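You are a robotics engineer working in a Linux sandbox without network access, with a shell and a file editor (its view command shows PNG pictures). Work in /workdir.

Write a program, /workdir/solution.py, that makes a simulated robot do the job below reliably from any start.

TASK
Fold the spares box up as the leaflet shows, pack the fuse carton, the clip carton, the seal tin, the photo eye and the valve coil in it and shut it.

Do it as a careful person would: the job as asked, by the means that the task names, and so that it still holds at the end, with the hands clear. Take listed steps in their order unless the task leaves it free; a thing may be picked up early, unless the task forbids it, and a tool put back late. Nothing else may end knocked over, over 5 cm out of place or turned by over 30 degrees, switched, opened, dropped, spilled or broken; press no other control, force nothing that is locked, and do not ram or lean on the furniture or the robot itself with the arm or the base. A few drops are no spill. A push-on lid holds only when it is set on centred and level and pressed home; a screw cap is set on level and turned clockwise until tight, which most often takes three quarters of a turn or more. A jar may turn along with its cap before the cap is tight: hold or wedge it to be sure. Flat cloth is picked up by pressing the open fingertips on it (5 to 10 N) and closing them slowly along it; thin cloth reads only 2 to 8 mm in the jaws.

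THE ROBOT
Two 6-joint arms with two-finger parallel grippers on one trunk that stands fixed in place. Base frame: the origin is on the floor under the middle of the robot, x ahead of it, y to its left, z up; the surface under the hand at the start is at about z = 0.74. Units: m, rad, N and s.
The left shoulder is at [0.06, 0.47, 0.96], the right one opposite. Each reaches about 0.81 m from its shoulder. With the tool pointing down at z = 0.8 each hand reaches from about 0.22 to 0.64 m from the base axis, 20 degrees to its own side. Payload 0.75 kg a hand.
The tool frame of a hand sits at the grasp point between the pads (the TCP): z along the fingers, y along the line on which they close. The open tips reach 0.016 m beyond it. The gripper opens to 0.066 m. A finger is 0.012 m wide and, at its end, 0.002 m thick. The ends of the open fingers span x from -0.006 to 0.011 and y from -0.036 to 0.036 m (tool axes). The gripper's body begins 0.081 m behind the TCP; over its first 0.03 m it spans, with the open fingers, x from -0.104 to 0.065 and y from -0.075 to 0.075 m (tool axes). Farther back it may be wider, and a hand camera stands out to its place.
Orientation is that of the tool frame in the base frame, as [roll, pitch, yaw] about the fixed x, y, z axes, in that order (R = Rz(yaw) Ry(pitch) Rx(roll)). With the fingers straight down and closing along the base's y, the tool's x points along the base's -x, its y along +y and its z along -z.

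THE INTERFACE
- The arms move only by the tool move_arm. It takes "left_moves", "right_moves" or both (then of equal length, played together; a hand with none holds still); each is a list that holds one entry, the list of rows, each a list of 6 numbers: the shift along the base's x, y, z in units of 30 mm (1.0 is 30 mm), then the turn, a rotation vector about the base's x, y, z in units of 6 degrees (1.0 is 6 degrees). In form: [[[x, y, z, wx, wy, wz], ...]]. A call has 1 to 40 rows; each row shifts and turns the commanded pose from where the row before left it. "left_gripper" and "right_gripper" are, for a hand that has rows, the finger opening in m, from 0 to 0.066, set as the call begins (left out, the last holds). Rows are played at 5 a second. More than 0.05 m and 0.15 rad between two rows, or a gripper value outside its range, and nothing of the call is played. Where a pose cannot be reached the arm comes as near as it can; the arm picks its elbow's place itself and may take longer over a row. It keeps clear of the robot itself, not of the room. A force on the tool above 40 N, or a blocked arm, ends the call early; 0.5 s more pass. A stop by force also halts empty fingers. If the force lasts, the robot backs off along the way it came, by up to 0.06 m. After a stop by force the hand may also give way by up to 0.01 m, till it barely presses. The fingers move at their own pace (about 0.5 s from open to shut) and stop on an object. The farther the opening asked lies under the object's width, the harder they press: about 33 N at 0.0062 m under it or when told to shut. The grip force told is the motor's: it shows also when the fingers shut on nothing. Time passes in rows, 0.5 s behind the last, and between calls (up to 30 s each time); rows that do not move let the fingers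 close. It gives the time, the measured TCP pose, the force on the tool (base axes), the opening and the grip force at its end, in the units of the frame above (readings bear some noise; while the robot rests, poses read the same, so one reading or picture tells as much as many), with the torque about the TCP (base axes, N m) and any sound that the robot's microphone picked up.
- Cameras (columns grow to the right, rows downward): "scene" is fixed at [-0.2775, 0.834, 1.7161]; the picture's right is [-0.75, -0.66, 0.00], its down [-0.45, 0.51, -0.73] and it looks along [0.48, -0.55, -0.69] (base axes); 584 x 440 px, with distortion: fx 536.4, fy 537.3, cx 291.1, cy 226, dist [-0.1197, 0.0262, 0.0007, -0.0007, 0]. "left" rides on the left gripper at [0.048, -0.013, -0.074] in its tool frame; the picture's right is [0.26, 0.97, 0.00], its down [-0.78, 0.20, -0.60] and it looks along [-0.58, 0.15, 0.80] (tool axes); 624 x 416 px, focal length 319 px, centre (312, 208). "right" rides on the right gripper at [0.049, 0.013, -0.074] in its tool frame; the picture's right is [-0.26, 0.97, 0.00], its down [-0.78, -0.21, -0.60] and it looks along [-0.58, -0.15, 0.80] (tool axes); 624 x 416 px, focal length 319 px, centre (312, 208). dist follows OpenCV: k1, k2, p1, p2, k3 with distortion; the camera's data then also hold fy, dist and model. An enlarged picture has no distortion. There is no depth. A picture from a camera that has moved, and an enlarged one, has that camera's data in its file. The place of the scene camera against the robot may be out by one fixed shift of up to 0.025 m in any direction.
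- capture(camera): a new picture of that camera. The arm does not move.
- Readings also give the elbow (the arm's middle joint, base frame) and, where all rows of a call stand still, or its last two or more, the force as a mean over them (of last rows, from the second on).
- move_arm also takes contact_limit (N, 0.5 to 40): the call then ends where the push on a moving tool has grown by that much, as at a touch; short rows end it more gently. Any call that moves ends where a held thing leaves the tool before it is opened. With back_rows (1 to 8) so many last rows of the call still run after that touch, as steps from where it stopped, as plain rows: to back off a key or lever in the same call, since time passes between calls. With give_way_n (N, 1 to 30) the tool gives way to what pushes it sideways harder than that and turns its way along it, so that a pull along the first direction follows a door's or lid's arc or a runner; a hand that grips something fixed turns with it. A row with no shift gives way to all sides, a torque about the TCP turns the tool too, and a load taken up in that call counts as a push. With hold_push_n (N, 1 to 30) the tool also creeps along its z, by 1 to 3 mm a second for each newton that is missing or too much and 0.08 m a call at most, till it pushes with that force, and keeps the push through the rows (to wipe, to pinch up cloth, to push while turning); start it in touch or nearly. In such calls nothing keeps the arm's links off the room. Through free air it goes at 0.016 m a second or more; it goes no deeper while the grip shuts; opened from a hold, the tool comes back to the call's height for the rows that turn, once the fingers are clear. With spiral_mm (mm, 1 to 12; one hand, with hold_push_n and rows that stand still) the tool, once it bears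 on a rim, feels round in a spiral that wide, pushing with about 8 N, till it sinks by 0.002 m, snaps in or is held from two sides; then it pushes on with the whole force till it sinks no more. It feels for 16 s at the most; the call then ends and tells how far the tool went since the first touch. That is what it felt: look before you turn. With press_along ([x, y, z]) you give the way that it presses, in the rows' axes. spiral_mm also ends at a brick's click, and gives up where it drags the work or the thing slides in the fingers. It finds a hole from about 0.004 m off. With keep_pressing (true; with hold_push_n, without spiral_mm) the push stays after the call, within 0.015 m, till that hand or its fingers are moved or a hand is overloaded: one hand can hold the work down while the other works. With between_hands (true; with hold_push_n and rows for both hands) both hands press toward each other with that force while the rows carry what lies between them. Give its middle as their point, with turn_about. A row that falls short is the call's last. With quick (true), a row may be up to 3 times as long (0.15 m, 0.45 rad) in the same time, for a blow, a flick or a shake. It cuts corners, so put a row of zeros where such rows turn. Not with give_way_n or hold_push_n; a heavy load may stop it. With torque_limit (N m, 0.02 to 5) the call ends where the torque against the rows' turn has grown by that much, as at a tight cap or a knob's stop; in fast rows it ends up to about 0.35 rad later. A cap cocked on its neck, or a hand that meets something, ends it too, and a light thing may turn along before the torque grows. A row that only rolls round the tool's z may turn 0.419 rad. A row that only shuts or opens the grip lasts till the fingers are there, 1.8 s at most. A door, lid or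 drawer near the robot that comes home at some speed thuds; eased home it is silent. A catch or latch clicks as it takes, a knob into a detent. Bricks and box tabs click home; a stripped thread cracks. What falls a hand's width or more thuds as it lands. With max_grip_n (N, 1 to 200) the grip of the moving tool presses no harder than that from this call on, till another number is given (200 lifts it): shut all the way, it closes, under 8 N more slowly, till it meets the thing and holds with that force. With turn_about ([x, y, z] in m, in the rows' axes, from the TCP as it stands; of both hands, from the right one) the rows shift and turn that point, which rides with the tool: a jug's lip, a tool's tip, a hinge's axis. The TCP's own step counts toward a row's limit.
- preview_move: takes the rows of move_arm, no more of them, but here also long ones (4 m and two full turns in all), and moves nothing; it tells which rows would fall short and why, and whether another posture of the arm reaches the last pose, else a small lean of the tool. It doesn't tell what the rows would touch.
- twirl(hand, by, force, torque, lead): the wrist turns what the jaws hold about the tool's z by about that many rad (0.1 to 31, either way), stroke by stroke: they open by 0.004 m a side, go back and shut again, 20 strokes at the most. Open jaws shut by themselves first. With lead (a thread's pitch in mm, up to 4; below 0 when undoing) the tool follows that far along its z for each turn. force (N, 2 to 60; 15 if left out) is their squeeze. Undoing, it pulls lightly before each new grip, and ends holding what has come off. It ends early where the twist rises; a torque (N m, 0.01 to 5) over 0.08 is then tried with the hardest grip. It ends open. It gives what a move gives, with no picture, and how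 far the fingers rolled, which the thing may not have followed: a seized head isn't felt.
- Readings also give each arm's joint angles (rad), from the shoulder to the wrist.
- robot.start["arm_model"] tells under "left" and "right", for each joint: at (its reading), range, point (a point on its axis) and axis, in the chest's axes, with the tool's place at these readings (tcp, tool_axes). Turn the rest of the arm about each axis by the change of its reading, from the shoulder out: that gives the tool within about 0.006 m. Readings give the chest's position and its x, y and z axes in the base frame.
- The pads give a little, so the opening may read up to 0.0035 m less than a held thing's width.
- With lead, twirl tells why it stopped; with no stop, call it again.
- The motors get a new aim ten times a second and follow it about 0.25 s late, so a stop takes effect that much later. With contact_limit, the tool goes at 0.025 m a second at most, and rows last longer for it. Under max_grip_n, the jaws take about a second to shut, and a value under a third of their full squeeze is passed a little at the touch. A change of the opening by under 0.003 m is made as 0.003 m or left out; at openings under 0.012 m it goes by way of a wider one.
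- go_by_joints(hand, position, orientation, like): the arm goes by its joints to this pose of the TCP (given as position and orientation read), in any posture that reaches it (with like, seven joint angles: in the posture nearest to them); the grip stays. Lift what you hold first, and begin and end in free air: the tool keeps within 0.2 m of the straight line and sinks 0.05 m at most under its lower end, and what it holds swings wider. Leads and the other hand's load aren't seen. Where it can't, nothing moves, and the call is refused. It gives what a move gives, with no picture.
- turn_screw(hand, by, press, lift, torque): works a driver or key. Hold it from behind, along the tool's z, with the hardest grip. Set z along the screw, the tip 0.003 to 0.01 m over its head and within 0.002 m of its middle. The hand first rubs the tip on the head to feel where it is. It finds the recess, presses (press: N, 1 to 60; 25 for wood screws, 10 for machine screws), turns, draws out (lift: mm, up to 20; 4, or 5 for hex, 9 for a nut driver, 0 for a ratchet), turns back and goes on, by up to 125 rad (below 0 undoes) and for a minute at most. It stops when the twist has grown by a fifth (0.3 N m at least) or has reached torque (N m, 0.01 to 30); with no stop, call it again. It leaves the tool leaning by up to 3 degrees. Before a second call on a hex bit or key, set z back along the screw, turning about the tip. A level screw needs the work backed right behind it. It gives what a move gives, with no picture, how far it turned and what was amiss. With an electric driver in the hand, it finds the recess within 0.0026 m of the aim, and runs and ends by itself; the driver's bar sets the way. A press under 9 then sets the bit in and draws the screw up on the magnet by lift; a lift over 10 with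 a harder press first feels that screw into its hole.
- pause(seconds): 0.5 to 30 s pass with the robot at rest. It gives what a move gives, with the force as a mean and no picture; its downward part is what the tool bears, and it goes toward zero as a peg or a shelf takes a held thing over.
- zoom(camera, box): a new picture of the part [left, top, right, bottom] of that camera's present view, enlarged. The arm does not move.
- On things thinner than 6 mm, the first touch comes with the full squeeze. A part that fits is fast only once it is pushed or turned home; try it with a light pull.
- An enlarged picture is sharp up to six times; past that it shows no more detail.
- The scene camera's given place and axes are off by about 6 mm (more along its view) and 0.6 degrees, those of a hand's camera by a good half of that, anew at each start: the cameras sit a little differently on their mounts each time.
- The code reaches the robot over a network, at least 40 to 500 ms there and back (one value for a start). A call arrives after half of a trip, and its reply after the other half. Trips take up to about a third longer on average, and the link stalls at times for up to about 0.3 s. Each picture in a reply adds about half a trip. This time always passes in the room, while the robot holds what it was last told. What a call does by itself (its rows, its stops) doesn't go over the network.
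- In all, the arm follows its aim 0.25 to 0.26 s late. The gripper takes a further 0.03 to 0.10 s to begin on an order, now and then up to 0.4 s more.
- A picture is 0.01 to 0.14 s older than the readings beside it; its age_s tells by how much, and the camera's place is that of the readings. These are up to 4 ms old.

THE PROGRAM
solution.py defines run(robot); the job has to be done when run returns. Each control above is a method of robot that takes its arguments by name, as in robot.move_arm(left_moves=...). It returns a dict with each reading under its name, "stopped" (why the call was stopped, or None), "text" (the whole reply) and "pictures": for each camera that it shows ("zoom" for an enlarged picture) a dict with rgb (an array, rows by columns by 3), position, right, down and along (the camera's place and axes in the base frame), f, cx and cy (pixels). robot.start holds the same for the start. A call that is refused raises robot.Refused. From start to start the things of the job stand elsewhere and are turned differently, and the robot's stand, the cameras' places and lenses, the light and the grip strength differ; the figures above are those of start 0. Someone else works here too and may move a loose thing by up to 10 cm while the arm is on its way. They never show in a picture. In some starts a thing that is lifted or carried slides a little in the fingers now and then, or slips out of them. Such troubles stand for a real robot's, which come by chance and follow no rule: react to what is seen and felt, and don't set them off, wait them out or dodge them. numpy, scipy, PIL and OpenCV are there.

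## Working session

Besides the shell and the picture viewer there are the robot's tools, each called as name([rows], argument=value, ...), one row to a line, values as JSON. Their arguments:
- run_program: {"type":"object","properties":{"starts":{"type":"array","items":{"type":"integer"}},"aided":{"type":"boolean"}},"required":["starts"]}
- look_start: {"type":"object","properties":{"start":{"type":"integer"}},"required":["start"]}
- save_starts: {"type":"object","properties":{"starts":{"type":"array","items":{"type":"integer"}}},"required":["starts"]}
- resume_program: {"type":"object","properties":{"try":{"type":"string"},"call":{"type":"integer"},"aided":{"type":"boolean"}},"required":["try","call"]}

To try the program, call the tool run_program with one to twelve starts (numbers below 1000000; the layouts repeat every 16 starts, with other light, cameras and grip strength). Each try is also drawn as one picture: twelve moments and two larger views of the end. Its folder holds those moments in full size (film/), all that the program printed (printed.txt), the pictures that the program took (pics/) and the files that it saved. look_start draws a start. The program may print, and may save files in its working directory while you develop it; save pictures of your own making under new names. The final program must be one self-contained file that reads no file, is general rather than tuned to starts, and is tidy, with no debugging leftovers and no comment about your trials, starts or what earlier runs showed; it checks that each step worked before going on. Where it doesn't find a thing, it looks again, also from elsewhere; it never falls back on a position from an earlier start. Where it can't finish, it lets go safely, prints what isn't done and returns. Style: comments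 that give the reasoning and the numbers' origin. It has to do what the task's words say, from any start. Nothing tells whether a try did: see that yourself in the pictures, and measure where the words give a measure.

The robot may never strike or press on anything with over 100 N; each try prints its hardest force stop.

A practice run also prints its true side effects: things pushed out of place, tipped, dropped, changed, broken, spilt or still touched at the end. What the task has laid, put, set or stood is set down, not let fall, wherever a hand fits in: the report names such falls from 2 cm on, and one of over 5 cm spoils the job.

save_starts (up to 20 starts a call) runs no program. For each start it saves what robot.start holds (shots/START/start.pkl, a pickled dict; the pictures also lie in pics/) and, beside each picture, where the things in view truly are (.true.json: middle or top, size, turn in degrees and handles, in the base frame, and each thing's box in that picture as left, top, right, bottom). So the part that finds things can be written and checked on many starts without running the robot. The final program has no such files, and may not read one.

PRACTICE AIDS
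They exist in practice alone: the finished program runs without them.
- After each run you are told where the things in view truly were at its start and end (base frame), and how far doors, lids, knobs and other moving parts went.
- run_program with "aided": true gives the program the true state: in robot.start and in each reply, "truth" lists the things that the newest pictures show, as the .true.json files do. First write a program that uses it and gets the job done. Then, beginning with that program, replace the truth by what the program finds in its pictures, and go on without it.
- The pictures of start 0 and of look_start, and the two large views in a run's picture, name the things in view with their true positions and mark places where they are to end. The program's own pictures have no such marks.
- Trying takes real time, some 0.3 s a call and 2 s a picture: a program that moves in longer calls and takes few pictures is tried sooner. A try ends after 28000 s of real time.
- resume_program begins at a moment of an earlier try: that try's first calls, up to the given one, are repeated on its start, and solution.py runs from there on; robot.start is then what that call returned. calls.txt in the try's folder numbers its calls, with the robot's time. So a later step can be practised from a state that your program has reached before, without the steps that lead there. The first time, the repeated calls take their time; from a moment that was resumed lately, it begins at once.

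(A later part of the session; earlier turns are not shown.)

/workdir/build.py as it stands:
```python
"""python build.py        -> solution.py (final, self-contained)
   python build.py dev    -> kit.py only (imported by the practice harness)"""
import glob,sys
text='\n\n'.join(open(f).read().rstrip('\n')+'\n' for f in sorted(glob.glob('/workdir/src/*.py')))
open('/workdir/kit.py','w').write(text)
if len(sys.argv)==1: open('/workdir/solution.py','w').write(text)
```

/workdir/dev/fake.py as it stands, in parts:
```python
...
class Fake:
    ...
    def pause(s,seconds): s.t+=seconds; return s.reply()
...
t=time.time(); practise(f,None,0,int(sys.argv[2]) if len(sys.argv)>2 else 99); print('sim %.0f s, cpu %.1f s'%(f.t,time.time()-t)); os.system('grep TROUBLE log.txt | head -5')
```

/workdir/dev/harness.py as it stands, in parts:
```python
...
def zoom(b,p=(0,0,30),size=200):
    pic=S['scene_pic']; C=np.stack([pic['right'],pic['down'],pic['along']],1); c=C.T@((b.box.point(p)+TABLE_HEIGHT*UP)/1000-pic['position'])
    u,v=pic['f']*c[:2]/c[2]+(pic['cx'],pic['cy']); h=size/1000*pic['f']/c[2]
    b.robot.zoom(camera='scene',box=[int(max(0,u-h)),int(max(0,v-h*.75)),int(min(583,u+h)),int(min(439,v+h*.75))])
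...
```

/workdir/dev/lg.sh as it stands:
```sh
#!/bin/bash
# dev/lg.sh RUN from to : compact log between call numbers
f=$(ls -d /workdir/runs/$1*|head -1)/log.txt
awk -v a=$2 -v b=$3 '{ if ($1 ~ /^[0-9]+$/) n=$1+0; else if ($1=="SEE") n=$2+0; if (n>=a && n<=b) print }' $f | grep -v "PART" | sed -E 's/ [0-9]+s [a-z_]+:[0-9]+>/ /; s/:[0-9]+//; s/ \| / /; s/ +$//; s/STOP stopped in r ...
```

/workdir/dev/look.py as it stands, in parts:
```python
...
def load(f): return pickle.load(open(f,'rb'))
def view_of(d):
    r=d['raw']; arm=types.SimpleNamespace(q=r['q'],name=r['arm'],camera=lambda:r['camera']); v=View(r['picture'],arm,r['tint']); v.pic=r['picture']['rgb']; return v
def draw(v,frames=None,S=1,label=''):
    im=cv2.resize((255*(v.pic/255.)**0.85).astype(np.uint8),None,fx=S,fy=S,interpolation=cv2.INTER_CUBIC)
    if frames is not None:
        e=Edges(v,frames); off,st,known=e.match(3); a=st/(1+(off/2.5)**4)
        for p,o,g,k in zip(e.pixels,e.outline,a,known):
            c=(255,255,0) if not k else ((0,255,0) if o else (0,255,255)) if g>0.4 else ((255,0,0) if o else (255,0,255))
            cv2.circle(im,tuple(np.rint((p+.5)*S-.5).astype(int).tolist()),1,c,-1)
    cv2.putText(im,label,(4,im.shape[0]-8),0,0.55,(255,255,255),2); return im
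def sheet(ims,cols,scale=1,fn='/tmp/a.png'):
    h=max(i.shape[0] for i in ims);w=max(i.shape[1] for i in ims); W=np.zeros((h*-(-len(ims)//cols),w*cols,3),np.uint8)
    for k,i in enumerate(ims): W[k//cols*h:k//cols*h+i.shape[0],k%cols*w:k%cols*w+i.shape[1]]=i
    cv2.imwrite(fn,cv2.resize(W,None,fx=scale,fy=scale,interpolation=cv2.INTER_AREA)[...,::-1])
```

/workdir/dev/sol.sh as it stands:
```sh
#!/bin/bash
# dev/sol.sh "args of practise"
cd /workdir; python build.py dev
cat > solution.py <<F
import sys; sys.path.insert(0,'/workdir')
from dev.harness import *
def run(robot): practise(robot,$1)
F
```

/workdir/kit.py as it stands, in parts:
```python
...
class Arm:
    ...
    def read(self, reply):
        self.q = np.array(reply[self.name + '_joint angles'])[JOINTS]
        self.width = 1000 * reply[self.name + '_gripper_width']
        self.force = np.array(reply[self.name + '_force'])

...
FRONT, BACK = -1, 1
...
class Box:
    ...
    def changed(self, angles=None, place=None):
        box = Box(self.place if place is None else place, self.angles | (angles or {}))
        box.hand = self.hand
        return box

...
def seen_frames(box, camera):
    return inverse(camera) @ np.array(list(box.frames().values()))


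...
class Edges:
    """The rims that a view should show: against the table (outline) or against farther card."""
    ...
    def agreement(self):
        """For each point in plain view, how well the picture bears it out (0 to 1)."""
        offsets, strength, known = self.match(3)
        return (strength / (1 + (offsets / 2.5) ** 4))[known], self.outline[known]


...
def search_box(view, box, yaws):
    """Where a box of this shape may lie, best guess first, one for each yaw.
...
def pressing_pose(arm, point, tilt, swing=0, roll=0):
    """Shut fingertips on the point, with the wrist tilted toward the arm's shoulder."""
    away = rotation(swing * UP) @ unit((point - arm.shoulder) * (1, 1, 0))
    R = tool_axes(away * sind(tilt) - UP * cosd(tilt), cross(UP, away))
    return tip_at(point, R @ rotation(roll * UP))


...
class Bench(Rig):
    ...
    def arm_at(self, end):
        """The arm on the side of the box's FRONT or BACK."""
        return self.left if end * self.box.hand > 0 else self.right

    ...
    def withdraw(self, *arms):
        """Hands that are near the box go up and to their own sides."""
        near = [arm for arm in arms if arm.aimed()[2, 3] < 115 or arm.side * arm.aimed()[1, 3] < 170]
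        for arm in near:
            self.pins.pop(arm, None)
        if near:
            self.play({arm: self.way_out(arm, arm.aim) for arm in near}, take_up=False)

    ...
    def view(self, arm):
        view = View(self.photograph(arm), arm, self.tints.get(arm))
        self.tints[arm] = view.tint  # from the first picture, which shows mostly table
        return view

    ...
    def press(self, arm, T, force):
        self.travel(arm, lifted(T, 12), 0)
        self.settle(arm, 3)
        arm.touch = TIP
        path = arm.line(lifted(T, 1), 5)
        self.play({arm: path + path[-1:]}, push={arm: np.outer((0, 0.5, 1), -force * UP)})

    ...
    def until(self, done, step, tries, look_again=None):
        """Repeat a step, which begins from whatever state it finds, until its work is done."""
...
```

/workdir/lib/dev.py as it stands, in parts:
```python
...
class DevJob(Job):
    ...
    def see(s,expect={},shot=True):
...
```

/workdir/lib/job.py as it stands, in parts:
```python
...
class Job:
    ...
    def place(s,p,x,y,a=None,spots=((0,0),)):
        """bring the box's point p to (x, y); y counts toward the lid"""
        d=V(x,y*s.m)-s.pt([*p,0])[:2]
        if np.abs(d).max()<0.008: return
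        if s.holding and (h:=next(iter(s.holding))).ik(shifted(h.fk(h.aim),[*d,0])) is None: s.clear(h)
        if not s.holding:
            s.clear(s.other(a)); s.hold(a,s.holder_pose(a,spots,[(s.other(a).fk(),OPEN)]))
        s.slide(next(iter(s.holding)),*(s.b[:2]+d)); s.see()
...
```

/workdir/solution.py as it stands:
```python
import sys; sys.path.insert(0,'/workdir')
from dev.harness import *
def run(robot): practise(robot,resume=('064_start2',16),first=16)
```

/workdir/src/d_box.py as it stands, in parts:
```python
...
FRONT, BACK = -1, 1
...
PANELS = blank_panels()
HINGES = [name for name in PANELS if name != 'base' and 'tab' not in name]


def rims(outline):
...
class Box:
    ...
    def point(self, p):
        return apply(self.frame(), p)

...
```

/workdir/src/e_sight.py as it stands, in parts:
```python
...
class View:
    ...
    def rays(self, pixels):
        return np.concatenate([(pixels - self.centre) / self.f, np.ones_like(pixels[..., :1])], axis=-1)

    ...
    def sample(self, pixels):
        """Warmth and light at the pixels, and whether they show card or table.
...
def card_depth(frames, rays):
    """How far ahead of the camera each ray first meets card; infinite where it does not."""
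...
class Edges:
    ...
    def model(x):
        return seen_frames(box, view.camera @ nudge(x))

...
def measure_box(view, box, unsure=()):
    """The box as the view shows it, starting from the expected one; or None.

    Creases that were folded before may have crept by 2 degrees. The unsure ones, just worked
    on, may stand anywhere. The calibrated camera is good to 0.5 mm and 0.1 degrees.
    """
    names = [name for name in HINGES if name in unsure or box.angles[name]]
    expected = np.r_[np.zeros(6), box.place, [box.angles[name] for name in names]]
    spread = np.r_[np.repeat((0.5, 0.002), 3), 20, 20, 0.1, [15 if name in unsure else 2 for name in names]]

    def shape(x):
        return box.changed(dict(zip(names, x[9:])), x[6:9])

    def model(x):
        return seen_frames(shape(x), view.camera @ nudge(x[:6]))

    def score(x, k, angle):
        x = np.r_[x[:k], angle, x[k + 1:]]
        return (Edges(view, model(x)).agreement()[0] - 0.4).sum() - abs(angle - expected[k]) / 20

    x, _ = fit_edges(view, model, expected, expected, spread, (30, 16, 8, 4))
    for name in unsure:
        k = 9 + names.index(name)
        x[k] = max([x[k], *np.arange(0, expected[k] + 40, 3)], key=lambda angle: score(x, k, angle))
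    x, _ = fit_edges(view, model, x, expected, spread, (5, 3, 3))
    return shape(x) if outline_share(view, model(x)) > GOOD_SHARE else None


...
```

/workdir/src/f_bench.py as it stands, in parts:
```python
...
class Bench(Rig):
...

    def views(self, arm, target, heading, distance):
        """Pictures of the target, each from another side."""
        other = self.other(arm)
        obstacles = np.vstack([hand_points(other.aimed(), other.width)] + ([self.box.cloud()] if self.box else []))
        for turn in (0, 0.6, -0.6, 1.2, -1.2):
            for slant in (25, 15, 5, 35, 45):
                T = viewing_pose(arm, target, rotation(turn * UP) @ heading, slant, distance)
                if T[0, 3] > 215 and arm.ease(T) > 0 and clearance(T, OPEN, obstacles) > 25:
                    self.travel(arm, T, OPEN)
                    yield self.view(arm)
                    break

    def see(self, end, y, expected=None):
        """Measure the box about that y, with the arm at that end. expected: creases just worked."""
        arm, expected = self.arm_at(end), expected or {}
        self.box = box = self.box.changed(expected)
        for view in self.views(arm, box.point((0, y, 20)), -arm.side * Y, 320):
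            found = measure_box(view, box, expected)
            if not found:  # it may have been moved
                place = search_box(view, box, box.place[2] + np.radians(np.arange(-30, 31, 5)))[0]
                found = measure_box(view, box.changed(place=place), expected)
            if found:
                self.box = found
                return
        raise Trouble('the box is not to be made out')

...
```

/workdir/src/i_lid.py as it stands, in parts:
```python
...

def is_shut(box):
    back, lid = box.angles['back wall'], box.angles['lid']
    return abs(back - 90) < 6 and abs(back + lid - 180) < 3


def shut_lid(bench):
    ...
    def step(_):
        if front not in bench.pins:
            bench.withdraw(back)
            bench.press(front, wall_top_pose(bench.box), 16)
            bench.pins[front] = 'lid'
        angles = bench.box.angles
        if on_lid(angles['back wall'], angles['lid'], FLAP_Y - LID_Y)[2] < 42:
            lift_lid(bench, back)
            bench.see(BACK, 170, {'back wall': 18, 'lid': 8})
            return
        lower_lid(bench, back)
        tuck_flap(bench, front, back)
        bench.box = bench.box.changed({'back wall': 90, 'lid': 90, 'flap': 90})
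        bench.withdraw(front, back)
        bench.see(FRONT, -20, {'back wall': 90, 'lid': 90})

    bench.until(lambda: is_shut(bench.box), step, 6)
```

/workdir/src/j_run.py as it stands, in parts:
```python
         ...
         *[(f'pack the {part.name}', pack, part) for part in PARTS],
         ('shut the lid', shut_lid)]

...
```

```bash
cd /workdir; grep CKPT runs/065*/log.txt; ls runs/065*/*.ckpt; dev/lg.sh 065 1012 1120 200
```

```text
CKPT 17 call 980
CKPT 18 call 1013
runs/065_start2/17.ckpt
runs/065_start2/18.ckpt
runs/065_start2/c1013.ckpt
runs/065_start2/c1031.ckpt
runs/065_start2/c1059.ckpt
runs/065_start2/c1073.ckpt
runs/065_start2/c1087.ckpt
runs/065_start2/c1098.ckpt
runs/065_start2/c1110.ckpt
runs/065_start2/c980.ckpt
  SEE 1012 ok [380.3  -2.7   2.5] err [ 1.3 -1.   0.1] wall top 95(79) inner wall 93(100)
CKPT 18 call 1013
===== 18 shut the lid
1014 withdraw l [40,171,207,-24,166,219] e11.3 w66/0 F[6,-6,1]
1015 travel r [-6,-86,65] e10.6 w0/26 F[-3,-3,2] fw=90
1016 press r [3,-79,70] e4.1 w0/25 F[-4,-2,3]
1017 press r [1,-77,70] e2.5 w0/26 F[-4,-3,2]
1018 press r [-3,-79,56] e4.0 w0/26 F[0,-2,19]
1019 travel l [-79,251,62,-113,251,61] e14.9 w35/0 F[-2,2,2]
1020 lift_lid l [-74,232,22,-109,232,22] e7.0 w35/0 F[-3,3,3]
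1021 lift_lid l [-73,226,21,-108,226,21] e1.9 w35/0 F[-2,3,2]
1022 lift_lid l [-89,225,21] e1.4 w2/17 F[-5,6,8] nw=92 B=(381,-6,741,2,0)
1023 lift_lid l [-97,116,119,-103,116,119] e14.4 w5/16 F[-2,12,3] lid=31 nw=95 B=(377,-8,741,5,0)
1024 lift_lid pause nw=94
1025 lift_lid l [-108,181,77,-112,182,77] e23.7 w4/13 F[1,-4,0] wt=80 lid=25 nw=96 B=(375,-7,741,7,0)
1026 lift_lid l [-78,190,123,-108,191,124] e7.1 w30/0 F[1,0,-5] lid=12 nw=94 B=(375,-6,741,7,0)
1027 travel l [-74,228,158,-104,227,157] e2.3 w30/0 F[3,-4,-1]
1028 travel l [40,250,216,-25,253,223] e5.2 w66/0 F[-4,4,-2] fw=91
  SEE 1030 ok [375.2  -3.5   6.7] err [ 0.7 -1.6  0.2] wall top 95(80) inner wall 93(100) back wall 14(18) lid 14(8)
1032 travel l [-9,297,52] e13.2 w0/26 F[-3,2,2] fw=90
1033 lower_lid l [5,27,165] e5.9 w0/25 F[-4,6,1] fw=91 lid=35
1034 lower_lid pause lid=32
1035 lower_lid l [2,41,101] e3.3 w0/26 F[0,-1,5] bw=90 lid=43
1036 lower_lid l [-1,92,43,-1,47,90] e1.4 w66/0 F[1,-2,4] fw=90 lid=47 nbe=90 fbe=90
1037 lower_lid l [0,89,37,0,42,83] e1.6 w66/0 F[-4,4,4] lid=56
1038 lower_lid l [1,87,37,0,39,77] e2.2 w62/0 F[-7,10,11] lid=64 nbe=91 fbe=91
1039 lower_lid l [1,87,37,0,39,76] e2.2 w62/0 F[-9,14,13] bw=91 nbe=94 fbe=94
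1040 lower_lid l [0,87,38,0,38,77] e1.3 w62/0 F[-11,16,13] nbe=96
1041 lower_lid l [1,86,38,2,38,76] e1.7 w62/0 F[-9,16,11] B=(376,-7,741,6,0)
1042 tuck_flap r [-4,-124,111] e2.2 w0/26 F[5,4,-4] fw=91 lid=63 flap=63 nbe=94 B=(378,-11,741,6,0)
1043 tuck_flap r [-5,-44,152,-4,-105,133] e6.8 w64/0 F[-5,-5,-1] lid=64
1044 tuck_flap r [-1,-33,107,0,-95,89] e1.7 w64/0 F[1,0,3] fw=90 bw=90 flap=70 nbe=93 fbe=93
1045 tuck_flap l [-3,79,39,-1,31,79] e6.1 w62/0 F[4,-4,-3] | r [1,-35,102,1,-79,83] e2.1 w48/0 F[6,4,1] bw=89 lid=68 flap=90 nbe=90 fbe=90 B=(378,-12,741,6,0)
1046 tuck_flap l [0,86,36,1,37,76] e2.1 w62/0 F[4,-4,-4] | r [1,-34,103,1,-65,86] e1.8 w35/0 F[6,5,1] bw=86 lid=73 flap=97 nbe=89 fbe=89 B=(378,-8,741,6,0)
1047 tuck_flap l [1,84,39,2,35,74] e1.8 w60/0 F[-4,5,2] | r [2,-39,95,2,-68,74] e2.6 w36/1 F[2,0,3] bw=87 lid=75 flap=100
1048 tuck_flap l [1,84,38,1,33,69] e1.2 w60/0 F[-4,4,2] | r [2,-42,82,1,-69,59] e2.3 w36/1 F[0,-2,4] bw=88 lid=81 flap=102 nbe=90 fbe=90
1049 tuck_flap l [-1,82,39,-1,30,69] e3.3 w60/0 F[-4,3,1] | r [-6,-34,78,-5,-94,66] e8.9 w61/1 F[-4,-4,1] iw=99 lid=80 flap=95 B=(377,-13,741,6,0)
1050 tuck_flap l [-1,82,39,-1,31,63] e1.9 w57/0 F[-4,5,1] | r [-1,-42,65,-1,-101,49] e1.2 w61/0 F[4,5,-1] bw=90 lid=86 flap=94 B=(377,-14,741,6,0)
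1051 tuck_flap l [0,83,38,0,30,58] e1.4 w57/0 F[-4,4,1] | r [-1,-43,55,-1,-100,34] e1.5 w61/0 F[1,1,3] lid=90 flap=90
1052 tuck_flap pause lid=91
1053 tuck_flap l [0,109,91,0,47,114] e1.9 w66/0 F[5,-5,-3]
1054 tuck_flap r [1,-64,108,1,-125,85] e3.8 w66/0 F[5,4,-4] lid=92 flap=89 B=(377,-13,741,6,0)
1055 withdraw l [8,190,99,18,128,119] e4.6 w66/0 F[5,-4,-2] | r [0,-142,118,-10,-203,96] e3.2 w66/0 F[7,3,-3]
1056 travel r [-39,-100,226,26,-106,218] e3.1 w66/0 F[-6,-7,-2] fw=91
  SEE 1058 ok [377.4 -10.2   6.2] err [ 0.8 -0.7 -0.2] wall top 95(80) inner wall 93(99) back wall 130(90) lid 90(92) near back ear 86(90)
1060 withdraw l [5,245,97,20,184,115] e2.3 w66/0 F[5,-3,-2] fw=90
1061 travel r [-5,-85,66] e9.1 w0/23 F[-6,-2,3]
1062 press r [0,-78,70] e1.9 w0/24 F[-4,-2,2] fw=91
1063 press r [-1,-79,56] e1.7 w0/24 F[-3,-3,16]
  TROUBLE ('the left arm cannot reach that far',) ['step', 'lift_lid:1820', 'travel:1022', 'follow:310']
1064 relax l [3,246,98,19,185,115] e0.9 w66/0 F[3,-1,0] lid=90
1065 let_go l [3,253,135,19,193,157] e2.6 w66/0 F[5,-4,-1]
1066 relax r [0,-79,57] e1.0 w0/24 F[2,1,0]
1067 let_go r [1,-105,88] e2.8 w0/24 F[5,3,-4]
1068 withdraw r [-2,-172,111] e4.8 w0/24 F[5,2,-3] fw=90 bw=88 fbe=89
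1069 travel r [-7,-203,110] e3.0 w0/24 F[5,1,-3] nbe=89
1070 travel r [-45,-141,222,20,-143,209] e10.0 w66/0 F[-6,-5,-2]
  SEE 1072 ok [376.1  -4.6   6.3] err [-1.   4.3  0.2] front wall 85(90) wall top 95(80) inner wall 93(99) back wall 129(88) lid 94(90) near back ear 86(89)
1074 travel r [-6,-87,66] e11.0 w0/24 F[-4,-3,2]
1075 press r [2,-77,72] e4.4 w0/24 F[-5,-2,3] fw=91
1076 press r [1,-77,69] e1.1 w0/25 F[-4,-4,3]
1077 press r [-3,-79,54] e4.3 w0/24 F[-1,-2,18] fw=90 wt=85 iw=94 lid=92 flap=88 B=(378,-14,741,6,0)
  TROUBLE ('the left arm cannot reach that far',) ['step', 'lift_lid:1820', 'travel:1022', 'follow:310']
1078 relax l [3,251,136,18,191,158] e0.6 w66/0 F[1,-1,1] fw=89 wt=86
1079 let_go l [0,260,173,15,202,200] e2.3 w66/0 F[4,-3,-1] iw=93
1080 relax r [-3,-78,55] e0.3 w0/24 F[-1,-1,0] fw=90 wt=87 iw=92
1081 let_go r [1,-105,83] e3.3 w0/24 F[4,4,-3] fw=91 B=(378,-15,741,6,0)
1082 withdraw r [-9,-174,109] e2.5 w0/24 F[5,3,-3] fw=90
1083 travel r [-10,-208,109] e2.3 w0/24 F[5,2,-4]
1084 travel r [-47,-141,222,17,-142,209] e11.5 w66/0 F[-5,-4,-2]
  SEE 1086 ok [376.4  -7.    6. ] err [-0.6  3.9 -0. ] front wall 85(90) wall top 95(87) back wall 129(88)
1088 travel r [-3,-86,66] e9.1 w0/26 F[-5,-2,1]
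1089 press r [0,-77,70] e2.0 w0/26 F[-4,-3,1] fw=91
1090 press r [-2,-78,54] e3.6 w0/26 F[-3,-3,17] B=(378,-16,741,6,0)
  TROUBLE ('the left arm cannot reach that far',) ['step', 'lift_lid:1820', 'travel:1022', 'follow:310']
1091 relax r [-1,-78,54] e0.4 w0/26 F[0,-2,3]
1092 let_go r [3,-106,82] e2.9 w0/26 F[4,3,-4] B=(378,-17,741,6,0)
1093 withdraw r [-6,-172,111] e3.9 w0/26 F[4,3,-4] fw=90
1094 travel r [-10,-206,109] e2.1 w0/26 F[6,2,-3]
1095 travel r [-44,-141,222,20,-143,210] e9.4 w66/0 F[-6,-5,-2]
  SEE 1097 ok [377.3  -9.3   5.9] err [-0.2  3.7  0.2] front wall 85(90) wall top 95(87) back wall 129(88)
1099 travel r [-4,-83,65] e7.8 w0/26 F[-3,-3,2]
1100 press r [3,-78,70] e4.0 w0/26 F[-5,-3,2] fw=91
1101 press r [0,-77,68] e0.7 w0/26 F[1,0,1]
1102 press r [-1,-78,54] e3.5 w0/26 F[-2,-2,16] B=(378,-18,741,6,0)
  TROUBLE ('the left arm cannot reach that far',) ['step', 'lift_lid:1820', 'travel:1022', 'follow:310']
1103 relax r [-1,-78,54] e0.6 w0/26 F[-2,-1,2] wt=88
1104 let_go r [1,-106,83] e1.2 w0/26 F[5,3,-4] B=(378,-19,741,6,0)
1105 withdraw r [-4,-170,111] e4.9 w0/26 F[5,2,-3] fw=90
1106 travel r [-9,-204,109] e1.7 w0/26 F[4,3,-4]
1107 travel r [-44,-141,222,21,-143,210] e9.5 w66/0 F[-6,-5,-2]
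  SEE 1109 ok [376.6 -11.4   5.7] err [-1.   4.   0.1] front wall 85(90) wall top 95(88) back wall 129(88)
  TROUBLE ('the left arm cannot reach that far',) ['shut_lid', 'until:1238']
1111 withdraw r [-41,-190,227,23,-202,216] e2.9 w66/0 F[6,5,1]
1112 travel l [-14,447,246,-20,381,246] e2.7 w66/0 F[1,0,-4]
1113 travel r [-98,-346,246,-103,-412,246] e3.0 w66/0 F[4,2,1]
1114 2053s  pause
```

View /workdir/runs/065_start2/film.png

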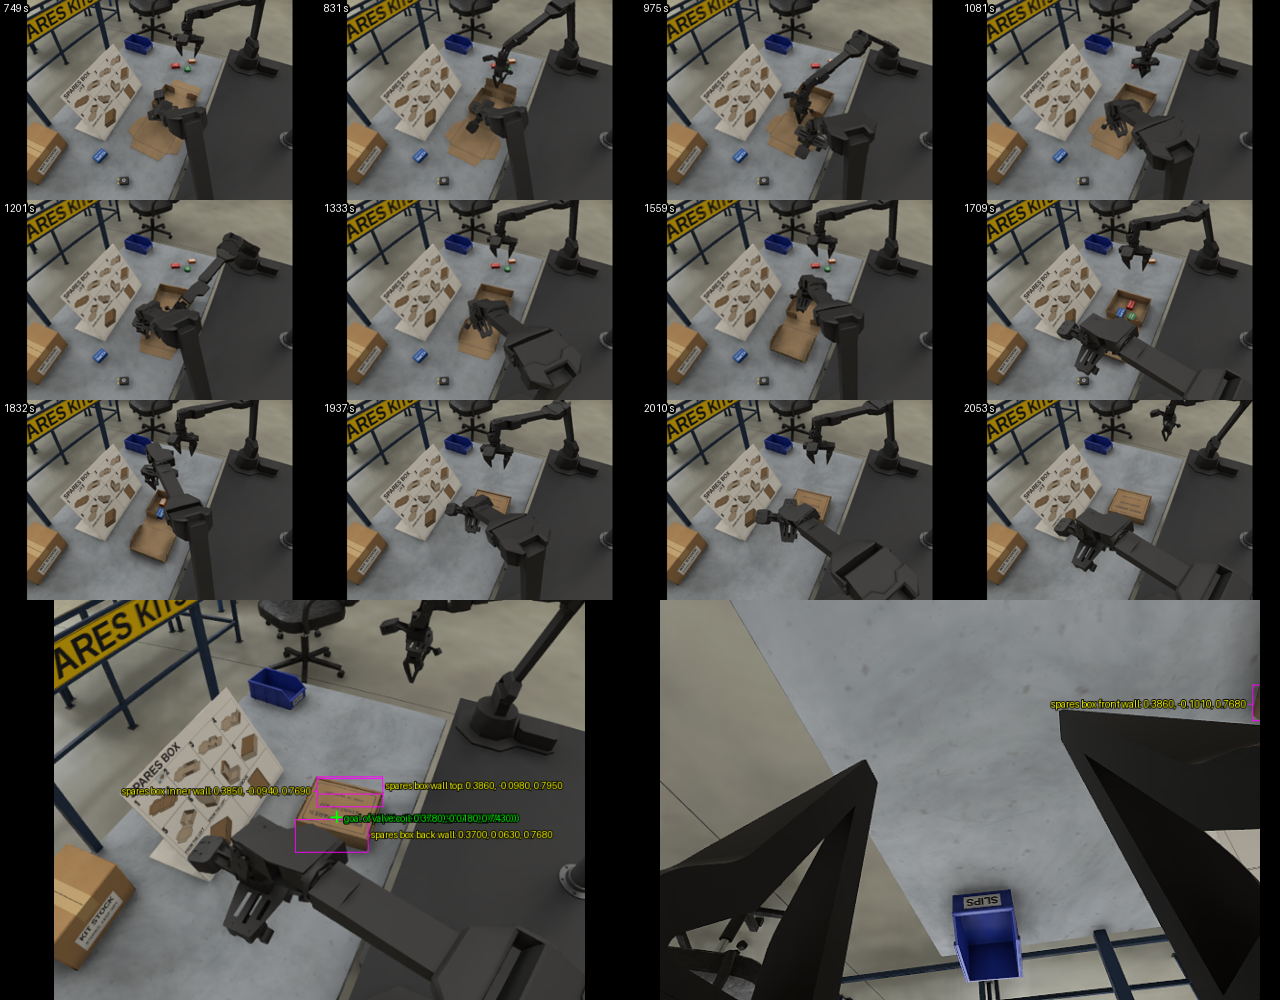

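```bash
cd /workdir; cat > /tmp/e.py <<'E'
import sys; sys.path.insert(0,'/workdir')
from dev.look import *
d=load('runs/065_start2/data/1058_view.pkl'); v=view_of(d); b=load(glob.glob('runs/065_start2/data/1059_box.pkl')[0])
z=cv2.imread(sorted(glob.glob('runs/065_start2/pics/*zoom.png'))[-1])[...,::-1]
d2=load('runs/065_start2/data/1030_view.pkl'); v2=view_of(d2); b2=load('runs/065_start2/data/1031_box.pkl')
sheet([draw(v,seen_frames(b['true'],v.camera),label='true'),draw(v,seen_frames(b['found'],v.camera),label='found'),cv2.resize(z,(555,416)),draw(v2,seen_frames(b2['found'],v2.camera),label='1030')],2)
E
python /tmp/e.py
```

```text
(no output)
```

View /tmp/a.png

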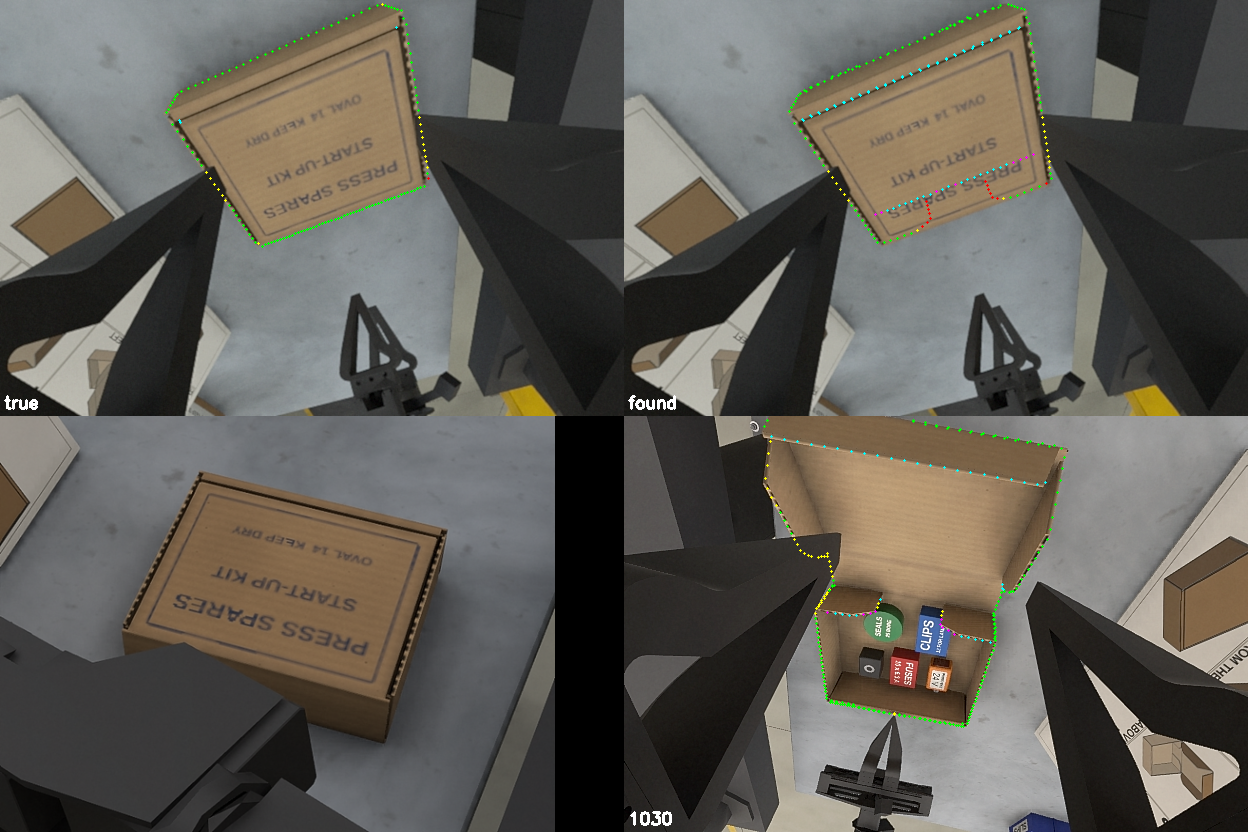

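```bash
cd /workdir; python - <<'E'
s=open('src/e_sight.py').read()
s=s.replace('''        x[k] = max([x[k], *np.arange(0, expected[k] + 40, 3)], key=lambda angle: score(x, k, angle))
''','''        most = 93 if name in STOPPED else expected[k] + 40
        x[k] = max([min(x[k], most), *np.arange(0, most, 3)], key=lambda angle: score(x, k, angle))
''')
open('src/e_sight.py','w').write(s)
s=open('src/d_box.py').read()
s=s.replace("HINGES = [name for name in PANELS if name != 'base' and 'tab' not in name]\n","HINGES = [name for name in PANELS if name != 'base' and 'tab' not in name]\nSTOPPED = ('front wall', 'wall top', 'back wall', 'lid')  # other panels keep these from going past square\n")
open('src/d_box.py','w').write(s)
s=open('src/i_lid.py').read()
s=s.replace('''        bench.withdraw(front, back)
        bench.see(FRONT, -20, {'back wall': 90, 'lid': 90})

    bench.until(lambda: is_shut(bench.box), step, 6)
''','''        bench.withdraw(front, back)
        bench.see(FRONT, -20, {'back wall': 90, 'lid': 90})

    bench.until(lambda: is_shut(bench.box), step, 6)


def press_home(bench):
    """On the seam between lid and wall top, which brings both down level."""
    arm = bench.arm_at(FRONT)
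    bench.press(arm, pressing_pose(arm, bench.box.point((0, -75, 56)), 10), 22)
    bench.pause(3)
    bench.withdraw(arm)
    bench.see(FRONT, -20, {'back wall': 90, 'lid': 90})
    shut_lid(bench)
''')
open('src/i_lid.py','w').write(s)
s=open('src/j_run.py').read()
s=s.replace("('shut the lid', shut_lid)]","('shut the lid', shut_lid),\n         ('press it home', press_home)]")
open('src/j_run.py','w').write(s)
E
dev/sol.sh "cap=220"; cat > dev/boxes.py <<'E'
"""re-run measure_box on saved sightings: python dev/boxes.py RUN... ; prints the bad ones"""
import sys; sys.path.insert(0,'/workdir')
from dev.look import *
n=0;E=[]
for f in sorted(sum([glob.glob('runs/%s*/data/*box.pkl'%r) for r in sys.argv[1:]],[])):
    b=load(f)
    if b['true'] is None: continue
    v=view_of(load(f.rsplit('/',1)[0]+'/%03d_view.pkl'%b['view'])); m=measure_box(v,b['box'],b['unsure']); t=b['true']; n+=1
    tag=f.split('/')[1]+'/%d'%b['view']
    if m is None: print(tag,'NONE',((b['box'].place-t.place)*[1,1,57.3]).round()); continue
    e=(m.place-t.place)*[1,1,57.3]; E.append(e)
    bad={k:(round(m.angles[k]),round(t.angles[k])) for k in b['unsure'] if abs(m.angles[k]-t.angles[k])>4 and k not in('wall top','inner wall') and t.angles[k]!=b['box'].angles[k]}
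    if bad or abs(e).max()>3.5: print(tag,e.round(1),bad)
print(n,'rms',np.sqrt(np.mean(np.array(E)**2,0)).round(2))
E
python dev/boxes.py 064 065; python dev/fake.py 0 2>&1 | tail -2 | cut -c1-200
```

```text
065_start2/1058 [ 0.8 -0.7 -0.2] {'lid': (58, 92)}
065_start2/1072 [-1.   4.3  0.2] {}
065_start2/1086 [-0.6  3.9 -0. ] {}
065_start2/1097 [-0.2  3.7  0.2] {}
065_start2/1109 [-1.   4.   0.1] {}
37 rms [0.91 1.47 0.13]
real 13 s calls 0:60 1:62 2:46 3:37 4:20 5:11 6:20 7:11 8:73 9:50 10:37 11:37 12:11 13:23 14:24 15:23 16:21 17:24 18:38 19:8 total 636
sim 1262 s, cpu 13.0 s
```

```bash
cd /workdir; cat > /tmp/e.py <<'E'
import sys; sys.path.insert(0,'/workdir')
from dev.look import *
d=load('runs/065_start2/data/1058_view.pkl'); v=view_of(d); b=load(glob.glob('runs/065_start2/data/1059_box.pkl')[0])
m=measure_box(v,b['box'],b['unsure']); print(m.angles)
for lid in (45,52,58,64,70,76,82,86,90,93):
    a,o=Edges(v,seen_frames(m.changed({'lid':lid}),v.camera)).agreement(); print(lid,o.sum(),a[o].mean().round(2),(~o).sum(),a[~o].mean().round(2))
sheet([draw(v,seen_frames(m,v.camera),label='found')],1)
E
python /tmp/e.py
```

```text
{'front wall': 89.29359144508715, 'wall top': 95.03614102301646, 'inner wall': 92.91149532036621, 'back wall': 90.73322191455915, 'lid': 58.459796485150456, 'flap': 90.19467694337705, 'near side': 89.32111321137474, 'near front ear': 87.46632187501092, 'near back ear': 86.89674264208668, 'near wing': 94.33067763286118, 'far side': 89.64101734566106, 'far front ear': 87.99315545857363, 'far back ear': 89.30988096268673, 'far wing': 91.70544306130996}
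45 103 0.88 73 0.73
52 146 0.83 73 0.73
58 175 0.86 77 0.93
64 189 0.84 79 0.73
70 184 0.83 16 0.73
76 183 0.87 15 0.75
82 194 0.94 10 0.64
86 177 0.95 8 0.76
90 170 0.96 2 1.0
93 170 0.96 28 1.0
```

View /tmp/a.png

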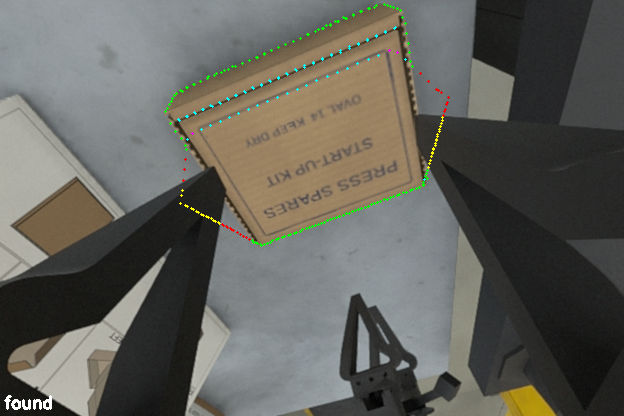

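```bash
cd /workdir; python - <<'E'
s=open('src/e_sight.py').read()
s=s.replace('''    def score(x, k, angle):
        x = np.r_[x[:k], angle, x[k + 1:]]
        return (Edges(view, model(x)).agreement()[0] - 0.4).sum() - abs(angle - expected[k]) / 20
''','''    pixels = np.mgrid[:view.size[0]:6, :view.size[1]:6].reshape(2, -1).T
    _, _, card, table = view.sample(pixels)

    def score(x, k, angle):
        """Print on the card makes edges too, so it also counts what the shape would cover."""
        frames = model(np.r_[x[:k], angle, x[k + 1:]])
        covered = np.isfinite(card_depth(frames, view.rays(pixels)))
        return ((Edges(view, frames).agreement()[0] - 0.4).sum() - abs(angle - expected[k]) / 20
                + card[covered].sum() - 2 * table[covered].sum())
''')
open('src/e_sight.py','w').write(s)
E
python build.py dev; time python dev/boxes.py 063 064 065
```

```text
063_start2/329 [-2.6  0.3 -3.8] {}
063_start2/512 [6.5 4.6 1.5] {}
063_start2/554 NONE [ -2. 133.  10.]
063_start2/572 [10.8 -9.8 -1.2] {}
063_start2/624 NONE [0. 0. 0.]
063_start2/633 NONE [ 14. 132.  11.]
063_start2/649 [ 7.3 -7.6 -2.4] {}
063_start2/691 NONE [  1. 117.  12.]
063_start2/707 [ 8.5 -6.4 -1.7] {}
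063_start2/782 [ 1.3 -3.8  0.2] {}
063_start2/846 NONE [  2. 122.  13.]
065_start2/1058 [ 0.3 -0.8 -0.3] {'lid': (83, 92)}
065_start2/1072 [-1.   4.3  0.2] {}
065_start2/1086 [-0.6  3.9 -0. ] {}
065_start2/1097 [-0.2  3.7  0.2] {}
065_start2/1109 [-1.   4.   0.1] {}
79 rms [2.16 2.19 0.72]
real	0m35.031s
user	0m35.100s
sys	0m0.033s
```

```bash
cd /workdir; python - <<'E'
s=open('src/f_bench.py').read()
s=s.replace("def views(self, arm, target, heading, distance):","def views(self, arm, target, heading, distance, slants=(25, 15, 5, 35, 45)):")
s=s.replace("for slant in (25, 15, 5, 35, 45):","for slant in slants:")
s=s.replace("def see(self, end, y, expected=None):","def see(self, end, y, expected=None, **how):")
s=s.replace("-arm.side * Y, 320):","-arm.side * Y, 320, **how):")
open('src/f_bench.py','w').write(s)
s=open('src/i_lid.py').read()
s=s.replace("        bench.see(FRONT, -20, {'back wall': 90, 'lid': 90})\n","        see_lid(bench)\n").replace("    bench.see(FRONT, -20, {'back wall': 90, 'lid': 90})\n","    see_lid(bench)\n")
s=s.replace('''def is_shut(box):
    back, lid = box.angles['back wall'], box.angles['lid']
    return abs(back - 90) < 6 and abs(back + lid - 180) < 3
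''','''def see_lid(bench):
    """From low behind, where a lid that stands ajar shows against the table."""
    bench.see(BACK, 0, {'back wall': 90, 'lid': 90}, slants=(50, 42, 35))


def is_shut(box):
    back, lid = box.angles['back wall'], box.angles['lid']
    return back > 83 and back + lid > 175
''')
open('src/i_lid.py','w').write(s)
s=open('dev/boxes.py').read()
s=s.replace("    if m is None: print","    if m is None:\n        m=measure_box(v,b['box'].changed(place=search_box(v,b['box'],b['box'].place[2]+np.radians(np.arange(-30,31,5)))[0]),b['unsure']); tag+=' searched'\n    if m is None: print").replace("if bad or abs(e).max()>3.5:","if bad or abs(e).max()>3.5 or 'sea' in tag:")
open('dev/boxes.py','w').write(s)
E
dev/sol.sh "cap=220"; python dev/boxes.py 063 | grep sear;  python dev/fake.py 4 2>&1 | tail -2 | cut -c1-200
```

```text
063_start2/554 searched [ 0.6 -0.2  0.1] {}
063_start2/624 searched [ -13.6 -132.7  -11.4] {}
063_start2/633 searched [ 1.3 -2.2 -0.1] {}
063_start2/691 searched [ 0.8 -1.8 -0.3] {}
063_start2/846 searched [ 0.7 -0.9 -0.3] {}
real 12 s calls 0:60 1:109 2:47 3:37 4:20 5:11 6:20 7:11 8:73 9:40 10:37 11:37 12:11 13:23 14:23 15:23 16:22 17:24 18:37 19:8 total 673
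sim 1283 s, cpu 12.1 s
```

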